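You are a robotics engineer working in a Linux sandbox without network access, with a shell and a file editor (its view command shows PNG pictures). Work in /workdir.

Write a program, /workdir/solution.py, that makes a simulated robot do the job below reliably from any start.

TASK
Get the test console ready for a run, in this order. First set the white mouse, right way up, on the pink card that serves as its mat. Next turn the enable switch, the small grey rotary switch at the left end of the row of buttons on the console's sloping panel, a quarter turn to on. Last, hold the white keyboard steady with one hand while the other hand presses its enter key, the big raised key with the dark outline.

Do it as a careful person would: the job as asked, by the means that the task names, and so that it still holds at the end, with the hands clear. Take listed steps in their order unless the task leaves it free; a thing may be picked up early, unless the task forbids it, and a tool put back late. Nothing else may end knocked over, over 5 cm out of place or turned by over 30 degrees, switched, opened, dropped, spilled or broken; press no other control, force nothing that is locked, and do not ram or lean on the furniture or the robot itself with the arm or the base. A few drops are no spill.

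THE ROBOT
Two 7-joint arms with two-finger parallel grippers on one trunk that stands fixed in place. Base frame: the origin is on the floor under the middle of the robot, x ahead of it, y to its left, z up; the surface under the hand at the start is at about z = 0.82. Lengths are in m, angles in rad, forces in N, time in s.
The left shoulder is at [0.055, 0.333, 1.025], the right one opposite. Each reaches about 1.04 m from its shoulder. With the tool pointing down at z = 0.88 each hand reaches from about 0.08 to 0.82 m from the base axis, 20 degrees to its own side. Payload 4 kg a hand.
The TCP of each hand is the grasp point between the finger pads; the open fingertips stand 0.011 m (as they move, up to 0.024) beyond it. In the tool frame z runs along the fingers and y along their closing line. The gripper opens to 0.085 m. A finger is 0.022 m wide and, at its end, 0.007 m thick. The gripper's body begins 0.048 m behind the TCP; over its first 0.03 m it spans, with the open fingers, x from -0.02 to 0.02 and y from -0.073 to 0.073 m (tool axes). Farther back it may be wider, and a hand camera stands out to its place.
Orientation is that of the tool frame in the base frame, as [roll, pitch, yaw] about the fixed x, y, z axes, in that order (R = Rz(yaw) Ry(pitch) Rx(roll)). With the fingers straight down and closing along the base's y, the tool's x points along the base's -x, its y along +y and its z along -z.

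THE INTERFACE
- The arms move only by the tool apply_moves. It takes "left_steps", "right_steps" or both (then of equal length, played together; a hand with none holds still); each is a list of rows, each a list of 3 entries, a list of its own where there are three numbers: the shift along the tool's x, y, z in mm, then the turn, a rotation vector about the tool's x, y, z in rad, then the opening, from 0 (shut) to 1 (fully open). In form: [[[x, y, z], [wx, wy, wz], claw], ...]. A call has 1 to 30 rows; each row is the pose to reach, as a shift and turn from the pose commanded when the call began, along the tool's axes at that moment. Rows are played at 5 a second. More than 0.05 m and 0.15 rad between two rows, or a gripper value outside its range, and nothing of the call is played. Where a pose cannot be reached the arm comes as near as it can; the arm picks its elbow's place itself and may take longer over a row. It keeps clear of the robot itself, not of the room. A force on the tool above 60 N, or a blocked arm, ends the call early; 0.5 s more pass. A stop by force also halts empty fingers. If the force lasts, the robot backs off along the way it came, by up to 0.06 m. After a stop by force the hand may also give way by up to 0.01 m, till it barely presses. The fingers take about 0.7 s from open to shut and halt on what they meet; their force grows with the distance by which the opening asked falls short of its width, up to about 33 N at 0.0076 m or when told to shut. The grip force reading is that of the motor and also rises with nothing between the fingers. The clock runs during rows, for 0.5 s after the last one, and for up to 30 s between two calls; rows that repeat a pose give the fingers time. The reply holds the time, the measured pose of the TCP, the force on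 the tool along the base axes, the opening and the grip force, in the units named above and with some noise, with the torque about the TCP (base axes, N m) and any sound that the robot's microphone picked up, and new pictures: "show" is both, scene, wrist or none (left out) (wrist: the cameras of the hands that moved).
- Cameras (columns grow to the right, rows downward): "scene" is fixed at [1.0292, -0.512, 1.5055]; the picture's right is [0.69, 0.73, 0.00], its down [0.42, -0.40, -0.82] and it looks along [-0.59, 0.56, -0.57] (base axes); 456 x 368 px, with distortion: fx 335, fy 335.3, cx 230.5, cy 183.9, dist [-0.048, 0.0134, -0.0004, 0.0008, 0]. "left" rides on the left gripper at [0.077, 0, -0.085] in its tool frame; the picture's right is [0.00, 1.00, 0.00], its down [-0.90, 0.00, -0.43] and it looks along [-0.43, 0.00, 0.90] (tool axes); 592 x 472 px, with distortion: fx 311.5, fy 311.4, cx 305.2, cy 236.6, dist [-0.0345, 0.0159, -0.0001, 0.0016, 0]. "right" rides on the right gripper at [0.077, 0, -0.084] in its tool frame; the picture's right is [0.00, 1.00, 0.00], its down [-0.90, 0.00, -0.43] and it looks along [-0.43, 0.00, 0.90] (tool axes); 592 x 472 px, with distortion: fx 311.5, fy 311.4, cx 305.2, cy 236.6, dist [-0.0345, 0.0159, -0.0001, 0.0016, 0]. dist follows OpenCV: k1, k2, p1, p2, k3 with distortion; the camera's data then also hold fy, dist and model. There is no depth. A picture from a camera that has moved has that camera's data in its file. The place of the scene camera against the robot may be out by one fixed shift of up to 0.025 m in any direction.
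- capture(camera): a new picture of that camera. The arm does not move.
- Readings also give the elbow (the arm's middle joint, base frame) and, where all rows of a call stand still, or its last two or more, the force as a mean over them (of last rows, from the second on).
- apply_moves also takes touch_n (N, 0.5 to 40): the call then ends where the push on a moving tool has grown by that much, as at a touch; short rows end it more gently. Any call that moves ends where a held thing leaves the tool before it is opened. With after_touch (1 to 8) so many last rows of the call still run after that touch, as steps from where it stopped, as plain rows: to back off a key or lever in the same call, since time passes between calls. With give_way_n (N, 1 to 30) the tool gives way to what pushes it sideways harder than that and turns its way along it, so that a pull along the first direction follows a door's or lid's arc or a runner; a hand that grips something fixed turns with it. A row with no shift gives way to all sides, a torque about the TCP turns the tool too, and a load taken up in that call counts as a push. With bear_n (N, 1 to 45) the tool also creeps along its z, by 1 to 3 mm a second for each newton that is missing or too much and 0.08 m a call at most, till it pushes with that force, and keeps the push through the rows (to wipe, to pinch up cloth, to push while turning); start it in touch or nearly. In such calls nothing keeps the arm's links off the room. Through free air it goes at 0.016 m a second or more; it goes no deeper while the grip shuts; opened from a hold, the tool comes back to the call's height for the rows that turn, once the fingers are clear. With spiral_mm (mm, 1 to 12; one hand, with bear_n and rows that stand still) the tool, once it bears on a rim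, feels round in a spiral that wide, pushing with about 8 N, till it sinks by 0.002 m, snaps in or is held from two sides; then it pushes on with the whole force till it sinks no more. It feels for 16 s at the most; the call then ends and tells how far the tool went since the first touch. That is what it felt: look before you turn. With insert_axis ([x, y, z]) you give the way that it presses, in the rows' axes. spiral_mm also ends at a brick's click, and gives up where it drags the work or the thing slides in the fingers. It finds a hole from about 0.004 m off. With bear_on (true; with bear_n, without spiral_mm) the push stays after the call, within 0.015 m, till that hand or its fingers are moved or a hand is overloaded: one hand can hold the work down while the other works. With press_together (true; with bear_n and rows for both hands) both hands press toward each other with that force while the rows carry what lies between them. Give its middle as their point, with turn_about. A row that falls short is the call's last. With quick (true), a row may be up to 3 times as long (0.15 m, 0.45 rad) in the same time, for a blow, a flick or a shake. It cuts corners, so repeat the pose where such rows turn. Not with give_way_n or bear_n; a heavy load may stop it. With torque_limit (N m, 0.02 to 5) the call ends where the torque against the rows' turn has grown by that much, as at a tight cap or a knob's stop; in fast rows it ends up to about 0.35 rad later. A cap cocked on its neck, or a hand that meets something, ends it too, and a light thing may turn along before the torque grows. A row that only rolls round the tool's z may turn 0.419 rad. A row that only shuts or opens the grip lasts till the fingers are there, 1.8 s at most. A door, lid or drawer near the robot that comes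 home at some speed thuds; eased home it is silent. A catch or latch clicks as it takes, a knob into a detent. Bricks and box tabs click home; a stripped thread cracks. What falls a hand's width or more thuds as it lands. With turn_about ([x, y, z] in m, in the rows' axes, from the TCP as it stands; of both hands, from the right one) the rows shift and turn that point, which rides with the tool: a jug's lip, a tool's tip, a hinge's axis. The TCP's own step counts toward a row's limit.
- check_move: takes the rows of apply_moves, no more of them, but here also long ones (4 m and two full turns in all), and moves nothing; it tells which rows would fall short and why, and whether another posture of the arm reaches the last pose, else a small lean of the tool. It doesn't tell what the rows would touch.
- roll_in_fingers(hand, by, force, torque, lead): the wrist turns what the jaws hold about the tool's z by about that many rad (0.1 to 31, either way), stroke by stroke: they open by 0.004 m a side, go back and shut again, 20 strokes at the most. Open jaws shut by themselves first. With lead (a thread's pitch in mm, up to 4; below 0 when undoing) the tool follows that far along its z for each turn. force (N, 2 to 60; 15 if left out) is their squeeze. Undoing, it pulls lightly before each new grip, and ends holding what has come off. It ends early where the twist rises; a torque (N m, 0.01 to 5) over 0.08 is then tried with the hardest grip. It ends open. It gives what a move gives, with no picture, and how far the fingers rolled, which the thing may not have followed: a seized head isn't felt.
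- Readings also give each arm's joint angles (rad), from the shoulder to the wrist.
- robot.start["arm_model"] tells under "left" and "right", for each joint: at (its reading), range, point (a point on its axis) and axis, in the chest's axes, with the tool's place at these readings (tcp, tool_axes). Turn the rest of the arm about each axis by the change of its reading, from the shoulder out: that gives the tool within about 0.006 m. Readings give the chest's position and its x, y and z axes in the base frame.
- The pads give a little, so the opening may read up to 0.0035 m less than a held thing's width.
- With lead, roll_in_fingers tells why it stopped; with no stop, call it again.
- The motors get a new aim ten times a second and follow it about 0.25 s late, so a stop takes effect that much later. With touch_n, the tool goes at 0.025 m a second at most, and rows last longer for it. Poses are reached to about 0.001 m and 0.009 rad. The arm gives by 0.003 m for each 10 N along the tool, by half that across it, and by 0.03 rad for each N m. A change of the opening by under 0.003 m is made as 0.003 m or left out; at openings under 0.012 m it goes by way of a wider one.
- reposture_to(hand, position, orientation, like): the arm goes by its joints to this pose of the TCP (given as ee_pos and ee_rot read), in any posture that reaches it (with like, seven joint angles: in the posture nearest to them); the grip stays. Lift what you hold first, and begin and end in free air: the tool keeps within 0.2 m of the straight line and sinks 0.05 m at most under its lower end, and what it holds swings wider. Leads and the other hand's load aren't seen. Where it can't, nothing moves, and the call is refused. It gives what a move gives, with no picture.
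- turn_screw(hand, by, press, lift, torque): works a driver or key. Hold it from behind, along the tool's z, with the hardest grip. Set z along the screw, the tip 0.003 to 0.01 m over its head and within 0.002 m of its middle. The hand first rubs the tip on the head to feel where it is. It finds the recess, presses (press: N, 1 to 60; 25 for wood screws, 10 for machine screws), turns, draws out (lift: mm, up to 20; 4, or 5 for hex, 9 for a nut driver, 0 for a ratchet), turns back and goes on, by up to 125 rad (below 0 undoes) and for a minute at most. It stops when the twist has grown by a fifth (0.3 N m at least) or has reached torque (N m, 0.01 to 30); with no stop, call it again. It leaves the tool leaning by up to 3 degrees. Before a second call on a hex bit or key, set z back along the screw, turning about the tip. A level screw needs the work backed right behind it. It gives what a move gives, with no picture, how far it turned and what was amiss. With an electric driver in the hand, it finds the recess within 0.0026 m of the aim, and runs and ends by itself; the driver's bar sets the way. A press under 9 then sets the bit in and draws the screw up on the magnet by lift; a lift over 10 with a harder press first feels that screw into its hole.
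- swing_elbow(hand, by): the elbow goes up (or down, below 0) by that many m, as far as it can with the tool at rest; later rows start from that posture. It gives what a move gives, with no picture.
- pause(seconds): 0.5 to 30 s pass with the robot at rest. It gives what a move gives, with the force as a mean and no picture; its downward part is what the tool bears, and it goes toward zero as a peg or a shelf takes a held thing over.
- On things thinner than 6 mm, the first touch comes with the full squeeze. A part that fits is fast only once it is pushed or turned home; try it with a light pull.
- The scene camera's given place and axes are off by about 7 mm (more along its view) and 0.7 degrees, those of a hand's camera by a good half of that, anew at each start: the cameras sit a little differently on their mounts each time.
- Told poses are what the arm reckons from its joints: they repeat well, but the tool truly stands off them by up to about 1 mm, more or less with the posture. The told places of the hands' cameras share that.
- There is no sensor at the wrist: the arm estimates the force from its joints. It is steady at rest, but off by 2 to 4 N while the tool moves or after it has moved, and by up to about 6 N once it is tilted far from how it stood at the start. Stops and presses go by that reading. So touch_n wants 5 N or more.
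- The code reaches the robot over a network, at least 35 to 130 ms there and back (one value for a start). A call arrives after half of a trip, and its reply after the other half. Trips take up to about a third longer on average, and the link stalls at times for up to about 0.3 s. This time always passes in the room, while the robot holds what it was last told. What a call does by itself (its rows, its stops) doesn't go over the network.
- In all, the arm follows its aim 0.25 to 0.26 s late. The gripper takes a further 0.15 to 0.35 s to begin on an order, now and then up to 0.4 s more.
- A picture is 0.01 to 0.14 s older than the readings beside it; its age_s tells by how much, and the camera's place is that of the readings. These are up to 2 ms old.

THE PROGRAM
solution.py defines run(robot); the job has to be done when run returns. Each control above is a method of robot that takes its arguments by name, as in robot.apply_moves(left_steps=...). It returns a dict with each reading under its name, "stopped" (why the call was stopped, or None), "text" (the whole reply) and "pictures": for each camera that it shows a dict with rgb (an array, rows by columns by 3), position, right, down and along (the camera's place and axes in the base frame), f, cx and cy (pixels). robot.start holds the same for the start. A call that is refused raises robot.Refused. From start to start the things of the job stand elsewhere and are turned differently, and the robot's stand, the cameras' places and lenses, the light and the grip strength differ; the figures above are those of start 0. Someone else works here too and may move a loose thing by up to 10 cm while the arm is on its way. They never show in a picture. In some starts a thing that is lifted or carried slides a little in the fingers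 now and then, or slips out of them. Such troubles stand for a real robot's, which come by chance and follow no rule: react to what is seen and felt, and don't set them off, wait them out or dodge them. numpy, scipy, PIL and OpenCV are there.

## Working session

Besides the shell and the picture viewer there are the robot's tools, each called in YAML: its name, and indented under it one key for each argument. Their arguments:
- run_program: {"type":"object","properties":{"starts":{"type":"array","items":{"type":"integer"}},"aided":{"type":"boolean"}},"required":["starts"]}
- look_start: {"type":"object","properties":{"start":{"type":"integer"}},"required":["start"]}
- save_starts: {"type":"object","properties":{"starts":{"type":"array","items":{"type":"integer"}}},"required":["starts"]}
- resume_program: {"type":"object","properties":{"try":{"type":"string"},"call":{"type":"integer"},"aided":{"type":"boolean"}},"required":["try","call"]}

Start 0 reads:
t: 0.0
left_ee_pos: [0.3548, 0.2924, 1.1572]
left_ee_rot: [3.141, 0.0, 3.142]
left_force: [0.0, 0.0, 0.0]
left_ft_torque: [0.0, 0.0, 0.0]
left_width: 0.0851
left_grip_force: 0.1
left_joint angles: [-1.035, 0.559, -1.97, 1.517, 0.529, 1.826, 2.29]
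left_elbow: [0.1591, 0.5249, 1.3849]
right_ee_pos: [0.4574, -0.0519, 1.1471]
right_ee_rot: [-3.142, 0.0, 3.14]
right_force: [0.0, 0.0, 0.0]
right_ft_torque: [0.0, 0.0, 0.0]
right_width: 0.0851
right_grip_force: 0.1
right_joint angles: [0.51, 0.435, -0.183, 0.984, 0.077, 1.728, 2.477]
right_elbow: [0.217, -0.249, 1.407]
chest position: [0.0, 0.0, 1.0247]
chest axes: [[1.0, -0.0002, 0.0], [0.0002, 1.0, 0.0], [0.0, 0.0, 1.0]]
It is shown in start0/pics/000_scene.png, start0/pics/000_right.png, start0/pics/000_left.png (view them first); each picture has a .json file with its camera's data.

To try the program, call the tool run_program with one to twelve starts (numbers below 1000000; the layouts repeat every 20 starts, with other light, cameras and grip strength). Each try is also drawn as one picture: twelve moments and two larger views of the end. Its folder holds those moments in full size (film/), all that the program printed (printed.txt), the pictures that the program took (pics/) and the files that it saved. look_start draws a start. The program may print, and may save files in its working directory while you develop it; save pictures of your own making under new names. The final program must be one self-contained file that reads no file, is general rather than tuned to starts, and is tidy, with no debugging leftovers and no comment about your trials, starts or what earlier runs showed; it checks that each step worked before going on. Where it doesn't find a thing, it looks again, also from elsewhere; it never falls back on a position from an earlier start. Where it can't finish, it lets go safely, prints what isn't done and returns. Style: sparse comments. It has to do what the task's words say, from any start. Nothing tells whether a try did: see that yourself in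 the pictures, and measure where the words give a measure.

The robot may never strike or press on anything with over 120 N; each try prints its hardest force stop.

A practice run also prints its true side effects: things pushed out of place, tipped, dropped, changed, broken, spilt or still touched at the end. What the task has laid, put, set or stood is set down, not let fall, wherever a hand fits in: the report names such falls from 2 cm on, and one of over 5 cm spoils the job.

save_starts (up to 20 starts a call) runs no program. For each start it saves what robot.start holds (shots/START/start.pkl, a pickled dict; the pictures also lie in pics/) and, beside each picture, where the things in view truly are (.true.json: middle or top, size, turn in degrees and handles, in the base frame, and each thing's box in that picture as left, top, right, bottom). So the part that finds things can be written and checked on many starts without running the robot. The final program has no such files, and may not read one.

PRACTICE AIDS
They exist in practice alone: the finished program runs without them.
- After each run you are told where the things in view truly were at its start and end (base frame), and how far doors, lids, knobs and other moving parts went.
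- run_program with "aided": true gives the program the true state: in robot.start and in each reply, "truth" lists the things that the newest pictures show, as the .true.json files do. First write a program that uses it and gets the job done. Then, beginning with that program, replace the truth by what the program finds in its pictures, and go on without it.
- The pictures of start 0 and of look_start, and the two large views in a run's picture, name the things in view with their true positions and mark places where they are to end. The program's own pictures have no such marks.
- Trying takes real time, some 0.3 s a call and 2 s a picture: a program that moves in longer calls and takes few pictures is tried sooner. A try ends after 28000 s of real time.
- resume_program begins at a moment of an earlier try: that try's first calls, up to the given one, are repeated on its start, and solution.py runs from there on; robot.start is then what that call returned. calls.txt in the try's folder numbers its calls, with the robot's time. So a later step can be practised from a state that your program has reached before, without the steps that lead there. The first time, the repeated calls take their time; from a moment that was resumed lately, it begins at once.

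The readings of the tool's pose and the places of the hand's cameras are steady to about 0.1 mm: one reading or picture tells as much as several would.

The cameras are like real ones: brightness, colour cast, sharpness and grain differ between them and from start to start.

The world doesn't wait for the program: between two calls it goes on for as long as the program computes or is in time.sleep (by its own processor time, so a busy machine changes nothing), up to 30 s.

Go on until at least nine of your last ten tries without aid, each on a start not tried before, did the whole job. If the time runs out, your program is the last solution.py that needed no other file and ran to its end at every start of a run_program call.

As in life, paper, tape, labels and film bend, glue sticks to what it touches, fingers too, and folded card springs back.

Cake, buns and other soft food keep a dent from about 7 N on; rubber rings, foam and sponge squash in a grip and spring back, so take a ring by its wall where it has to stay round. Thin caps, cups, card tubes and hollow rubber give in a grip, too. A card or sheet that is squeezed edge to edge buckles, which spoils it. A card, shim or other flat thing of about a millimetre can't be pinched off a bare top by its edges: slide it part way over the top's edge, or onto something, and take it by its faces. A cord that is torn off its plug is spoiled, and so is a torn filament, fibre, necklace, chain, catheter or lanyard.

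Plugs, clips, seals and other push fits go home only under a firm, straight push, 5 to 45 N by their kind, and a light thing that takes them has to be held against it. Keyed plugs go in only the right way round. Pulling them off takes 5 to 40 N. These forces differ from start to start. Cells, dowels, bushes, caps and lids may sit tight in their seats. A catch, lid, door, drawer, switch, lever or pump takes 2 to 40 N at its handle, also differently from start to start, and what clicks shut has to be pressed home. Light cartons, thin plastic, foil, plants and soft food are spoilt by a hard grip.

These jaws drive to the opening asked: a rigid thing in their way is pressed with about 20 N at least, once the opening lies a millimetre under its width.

```bash
cd /workdir; ls -laR . | head -50; cat start0/pics/*.json; nproc; free -g; python3 -c "import cv2, scipy, numpy; print(cv2.__version__, scipy.__version__, numpy.__version__)"; pip list 2>/dev/null
```

```text
.:
total 16
drwxr-xr-x  4 agent agent 4096 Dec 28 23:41 .
drwxr-xr-x 22 root  root  4096 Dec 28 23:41 ..
drwxr-xr-x  2 agent agent 4096 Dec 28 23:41 pics
drwxr-xr-x  3 agent agent 4096 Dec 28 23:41 start0

./pics:
total 8
drwxr-xr-x 2 agent agent 4096 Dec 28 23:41 .
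drwxr-xr-x 4 agent agent 4096 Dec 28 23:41 ..

./start0:
total 12
drwxr-xr-x 3 agent agent 4096 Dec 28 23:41 .
drwxr-xr-x 4 agent agent 4096 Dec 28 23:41 ..
drwxr-xr-x 2 agent agent 4096 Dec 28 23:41 pics

./start0/pics:
total 968
drwxr-xr-x 2 agent agent   4096 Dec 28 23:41 .
drwxr-xr-x 3 agent agent   4096 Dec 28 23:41 ..
-rw-r--r-- 1 agent agent    273 Jan  1  1970 000_left.json
-rw-r--r-- 1 agent agent 305951 Jan  1  1970 000_left.png
-rw-r--r-- 1 agent agent    275 Jan  1  1970 000_right.json
-rw-r--r-- 1 agent agent 418019 Jan  1  1970 000_right.png
-rw-r--r-- 1 agent agent    275 Jan  1  1970 000_scene.json
-rw-r--r-- 1 agent agent 239804 Jan  1  1970 000_scene.png
{"position": [0.2773, 0.2925, 1.2421], "right": [0.0003, 1.0, 0.001], "down": [0.9026, -0.0006, 0.4305], "along": [0.4305, 0.0007, -0.9026], "f": 311.5, "cx": 305.2, "cy": 236.6, "fy": 311.4, "dist": [-0.0345, 0.0159, -0.0001, 0.0016, 0], "model": "radial", "age_s": 0.074}{"position": [0.3814, -0.0535, 1.2303], "right": [0.0021, 1.0, 0.0016], "down": [0.9023, -0.0027, 0.4312], "along": [0.4312, 0.0005, -0.9023], "f": 311.5, "cx": 305.2, "cy": 236.6, "fy": 311.4, "dist": [-0.0345, 0.0159, -0.0001, 0.0016, 0], "model": "radial", "age_s": 0.096}{"position": [1.0292, -0.512, 1.5055], "right": [0.6887, 0.7251, 0.0], "down": [0.4165, -0.3956, -0.8185], "along": [-0.5935, 0.5637, -0.5745], "f": 335.0, "cx": 230.5, "cy": 183.9, "fy": 335.3, "dist": [-0.048, 0.0134, -0.0004, 0.0008, 0], "model": "radial", "age_s": 0.081}2
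               total        used        free      shared  buff/cache   available
Mem:               3           0           3           0           0           3
Swap:              0           0           0
4.12.0 1.16.1 2.3.5
```

View /workdir/start0/pics/000_scene.png

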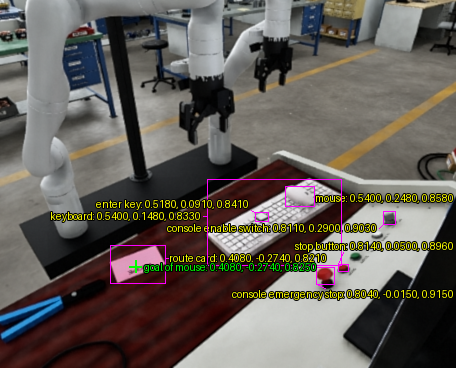

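View /workdir/start0/pics/000_right.png

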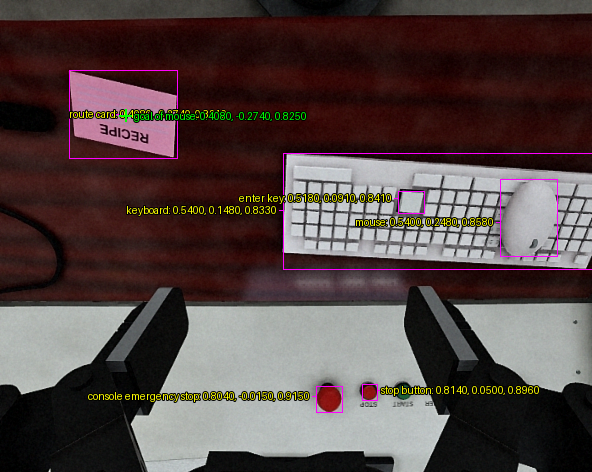

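View /workdir/start0/pics/000_left.png

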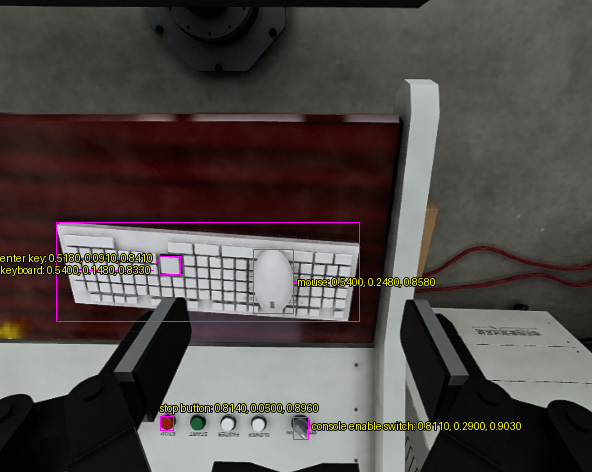

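save_starts:
  starts: [0,1,2,3,4,5,6,7,8,9,10,11,12,13,14,15,16,17,18,19]

```text
shots/0: start.pkl, pics/000_scene.true.json, pics/000_right.true.json, pics/000_left.true.json
shots/1: start.pkl, pics/000_scene.true.json, pics/000_right.true.json, pics/000_left.true.json
shots/2: start.pkl, pics/000_scene.true.json, pics/000_right.true.json, pics/000_left.true.json
shots/3: start.pkl, pics/000_scene.true.json, pics/000_right.true.json, pics/000_left.true.json
shots/4: start.pkl, pics/000_scene.true.json, pics/000_right.true.json, pics/000_left.true.json
shots/5: start.pkl, pics/000_scene.true.json, pics/000_right.true.json, pics/000_left.true.json
shots/6: start.pkl, pics/000_scene.true.json, pics/000_right.true.json, pics/000_left.true.json
shots/7: start.pkl, pics/000_scene.true.json, pics/000_right.true.json, pics/000_left.true.json
shots/8: start.pkl, pics/000_scene.true.json, pics/000_right.true.json, pics/000_left.true.json
shots/9: start.pkl, pics/000_scene.true.json, pics/000_right.true.json, pics/000_left.true.json
shots/10: start.pkl, pics/000_scene.true.json, pics/000_right.true.json, pics/000_left.true.json
shots/11: start.pkl, pics/000_scene.true.json, pics/000_right.true.json, pics/000_left.true.json
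shots/12: start.pkl, pics/000_scene.true.json, pics/000_right.true.json, pics/000_left.true.json
shots/13: start.pkl, pics/000_scene.true.json, pics/000_right.true.json, pics/000_left.true.json
shots/14: start.pkl, pics/000_scene.true.json, pics/000_right.true.json, pics/000_left.true.json
shots/15: start.pkl, pics/000_scene.true.json, pics/000_right.true.json, pics/000_left.true.json
shots/16: start.pkl, pics/000_scene.true.json, pics/000_right.true.json, pics/000_left.true.json
shots/17: start.pkl, pics/000_scene.true.json, pics/000_right.true.json, pics/000_left.true.json
shots/18: start.pkl, pics/000_scene.true.json, pics/000_right.true.json, pics/000_left.true.json
shots/19: start.pkl, pics/000_scene.true.json, pics/000_right.true.json, pics/000_left.true.json
```

```bash
cd /workdir; ls shots/0 shots/0/pics; cat shots/0/pics/000_scene.true.json; echo; python3 -c "
import pickle
d=pickle.load(open('shots/0/start.pkl','rb'))
for k,v in d.items():
    if k=='pictures':
        for c,p in v.items(): print(c,{a:(b if a!='rgb' else b.shape) for a,b in p.items()})
    else: print(k,repr(v))
"
```

```text
shots/0:
pics
start.pkl

shots/0/pics:
000_left.json
000_left.png
000_left.true.json
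000_right.json
000_right.png
000_right.true.json
000_scene.json
000_scene.png
000_scene.true.json
{"time_s": 0.0, "things": [{"name": "mouse", "centre": [0.54, 0.248, 0.858], "size": [0.062, 0.108, 0.032], "yaw": -90.0, "tilt": 3, "foot_top_z": [0.838, 0.877], "box": [285, 186, 314, 206]}, {"name": "route card", "centre": [0.408, -0.274, 0.821], "size": [0.127, 0.076, 0.002], "yaw": -103.0, "tilt": 0, "foot_top_z": [0.82, 0.822], "box": [110, 245, 165, 283]}, {"name": "console enable switch", "centre": [0.811, 0.29, 0.903], "handles": [[0.807, 0.29, 0.909]], "moves": "turns", "axis": [0.48, 0.0, -0.87], "pivot": [0.818, 0.29, 0.889], "now": 0.0, "shut_open": [0.0, 90.0], "box": [383, 211, 395, 224]}, {"name": "keyboard", "centre": [0.54, 0.148, 0.833], "size": [0.45, 0.136, 0.025], "yaw": -94.0, "tilt": 0, "foot_top_z": [0.82, 0.845], "box": [207, 179, 341, 265]}, {"name": "enter key", "centre": [0.518, 0.091, 0.841], "handles": [[0.518, 0.091, 0.843]], "moves": "slides", "axis": [0.06, 0.0, -1.0], "now": -0.0, "shut_open": [0.0, 0.004], "box": [255, 212, 268, 221]}, {"name": "console emergency stop", "centre": [0.804, -0.015, 0.915], "handles": [[0.802, -0.015, 0.918]], "moves": "slides", "axis": [0.48, 0.0, -0.87], "now": 0.0, "shut_open": [0.0, 0.008], "box": [316, 267, 334, 284]}, {"name": "stop button", "centre": [0.814, 0.05, 0.896], "handles": [[0.813, 0.05, 0.899]], "moves": "slides", "axis": [0.48, 0.0, -0.87], "now": -0.0, "shut_open": [0.0, 0.004], "box": [338, 264, 348, 271]}]}
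stopped None
text 't: 0.0\nleft_ee_pos: [0.3548, 0.2924, 1.1572]\nleft_ee_rot: [3.141, 0.0, 3.142]\nleft_force: [0.0, 0.0, 0.0]\nleft_ft_torque: [0.0, 0.0, 0.0]\nleft_width: 0.0851\nleft_grip_force: 0.1\nleft_joint angles: [-1.035, 0.559, -1.97, 1.517, 0.529, 1.826, 2.29]\nleft_elbow: [0.1591, 0.5249, 1.3849]\nright_ee_pos: [0.4574, -0.0519, 1.1471]\nright_ee_rot: [-3.142, 0.0, 3.14]\nright_force: [0.0, 0.0, 0.0]\nright_ft_torque: [0.0, 0.0, 0.0]\nright_width: 0.0851\nright_grip_force: 0.1\nright_joint angles: [0.51, 0.435, -0.183, 0.984, 0.077, 1.728, 2.477]\nright_elbow: [0.217, -0.249, 1.407]\nchest position: [0.0, 0.0, 1.0247]\nchest axes: [[1.0, -0.0002, 0.0], [0.0002, 1.0, 0.0], [0.0, 0.0, 1.0]]'
t 0.0
left_ee_pos [0.3548, 0.2924, 1.1572]
left_ee_rot [3.141, 0.0, 3.142]
left_force [0.0, 0.0, 0.0]
left_ft_torque [0.0, 0.0, 0.0]
left_width 0.0851
left_grip_force 0.1
left_joint angles [-1.035, 0.559, -1.97, 1.517, 0.529, 1.826, 2.29]
left_elbow [0.1591, 0.5249, 1.3849]
right_ee_pos [0.4574, -0.0519, 1.1471]
right_ee_rot [-3.142, 0.0, 3.14]
right_force [0.0, 0.0, 0.0]
right_ft_torque [0.0, 0.0, 0.0]
right_width 0.0851
right_grip_force 0.1
right_joint angles [0.51, 0.435, -0.183, 0.984, 0.077, 1.728, 2.477]
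right_elbow [0.217, -0.249, 1.407]
chest position [0.0, 0.0, 1.0247]
chest axes [[1.0, -0.0002, 0.0], [0.0002, 1.0, 0.0], [0.0, 0.0, 1.0]]
scene {'position': array([ 1.0292, -0.512 ,  1.5055]), 'right': array([0.6887, 0.7251, 0.    ]), 'down': array([ 0.4165, -0.3956, -0.8185]), 'along': array([-0.5935,  0.5637, -0.5745]), 'f': 335.0, 'cx': 230.5, 'cy': 183.9, 'fy': 335.3, 'dist': array([-0.048 ,  0.0134, -0.0004,  0.0008,  0.    ]), 'model': 'radial', 'age_s': 0.081, 'rgb': (368, 456, 3)}
right {'position': array([ 0.3814, -0.0535,  1.2303]), 'right': array([0.0021, 1.    , 0.0016]), 'down': array([ 0.9023, -0.0027,  0.4312]), 'along': array([ 4.312e-01,  5.000e-04, -9.023e-01]), 'f': 311.5, 'cx': 305.2, 'cy': 236.6, 'fy': 311.4, 'dist': array([-0.0345,  0.0159, -0.0001,  0.0016,  0.    ]), 'model': 'radial', 'age_s': 0.096, 'rgb': (472, 592, 3)}
left {'position': array([0.2773, 0.2925, 1.2421]), 'right': array([3.e-04, 1.e+00, 1.e-03]), 'down': array([ 9.026e-01, -6.000e-04,  4.305e-01]), 'along': array([ 4.305e-01,  7.000e-04, -9.026e-01]), 'f': 311.5, 'cx': 305.2, 'cy': 236.6, 'fy': 311.4, 'dist': array([-0.0345,  0.0159, -0.0001,  0.0016,  0.    ]), 'model': 'radial', 'age_s': 0.074, 'rgb': (472, 592, 3)}
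arm_model {'left': {'at': [-1.03463, 0.55938, -1.9703, 1.51721, 0.52953, 1.82509, 2.28952], 'range': [[-3.05433, 3.05433], [-2.19911, 2.19911], [-3.05433, 3.05433], [0.03491, 2.53073], [-3.05433, 3.05433], [-2.04204, 2.04204], [-3.05433, 3.05433]], 'point': [[0.06, 0.33, -0.1284], [0.0554, 0.3327, 0.0], [0.1069, 0.432, 0.1783], [0.1593, 0.5249, 0.3598], [0.2874, 0.3701, 0.4153], [0.3548, 0.2928, 0.4419], [0.3547, 0.2927, 0.2744]], 'axis': [[0.0, 0.0, -1.0], [-0.8597, 0.5108, 0.0], [0.2711, 0.4562, 0.8476], [0.7332, 0.4727, -0.4889], [0.6372, -0.7285, 0.2514], [0.7527, 0.6584, 0.0001], [0.0, 0.0002, -1.0]], 'slides': [False, False, False, False, False, False, False], 'tcp': [0.3547, 0.2927, 0.1324], 'tool_axes': [[-1.0, 0.0001, 0.0], [0.0001, 1.0, 0.0002], [0.0, 0.0002, -1.0]]}, 'right': {'at': [0.50999, 0.43529, -0.18239, 0.98367, 0.07732, 1.72753, 2.47627], 'range': [[-3.05433, 3.05433], [-2.19911, 2.19911], [-3.05433, 3.05433], [0.03491, 2.53073], [-3.05433, 3.05433], [-2.04204, 2.04204], [-3.05433, 3.05433]], 'point': [[0.06, -0.33, -0.1284], [0.0626, -0.3347, 0.0], [0.1432, -0.297, 0.1908], [0.2166, -0.2487, 0.382], [0.3748, -0.117, 0.4153], [0.4571, -0.0524, 0.4319], [0.4571, -0.0521, 0.2645]], 'axis': [[0.0, 0.0, 1.0], [-0.4882, 0.8728, 0.0], [-0.368, -0.2058, -0.9068], [-0.6237, 0.778, 0.0765], [-0.778, -0.6083, -0.1572], [-0.6159, 0.7878, 0.0001], [-0.0008, -0.0008, 1.0]], 'slides': [False, False, False, False, False, False, False], 'tcp': [0.4572, -0.052, 0.1224], 'tool_axes': [[-1.0, 0.0017, -0.0008], [0.0017, 1.0, 0.0008], [0.0008, 0.0008, -1.0]]}}
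```

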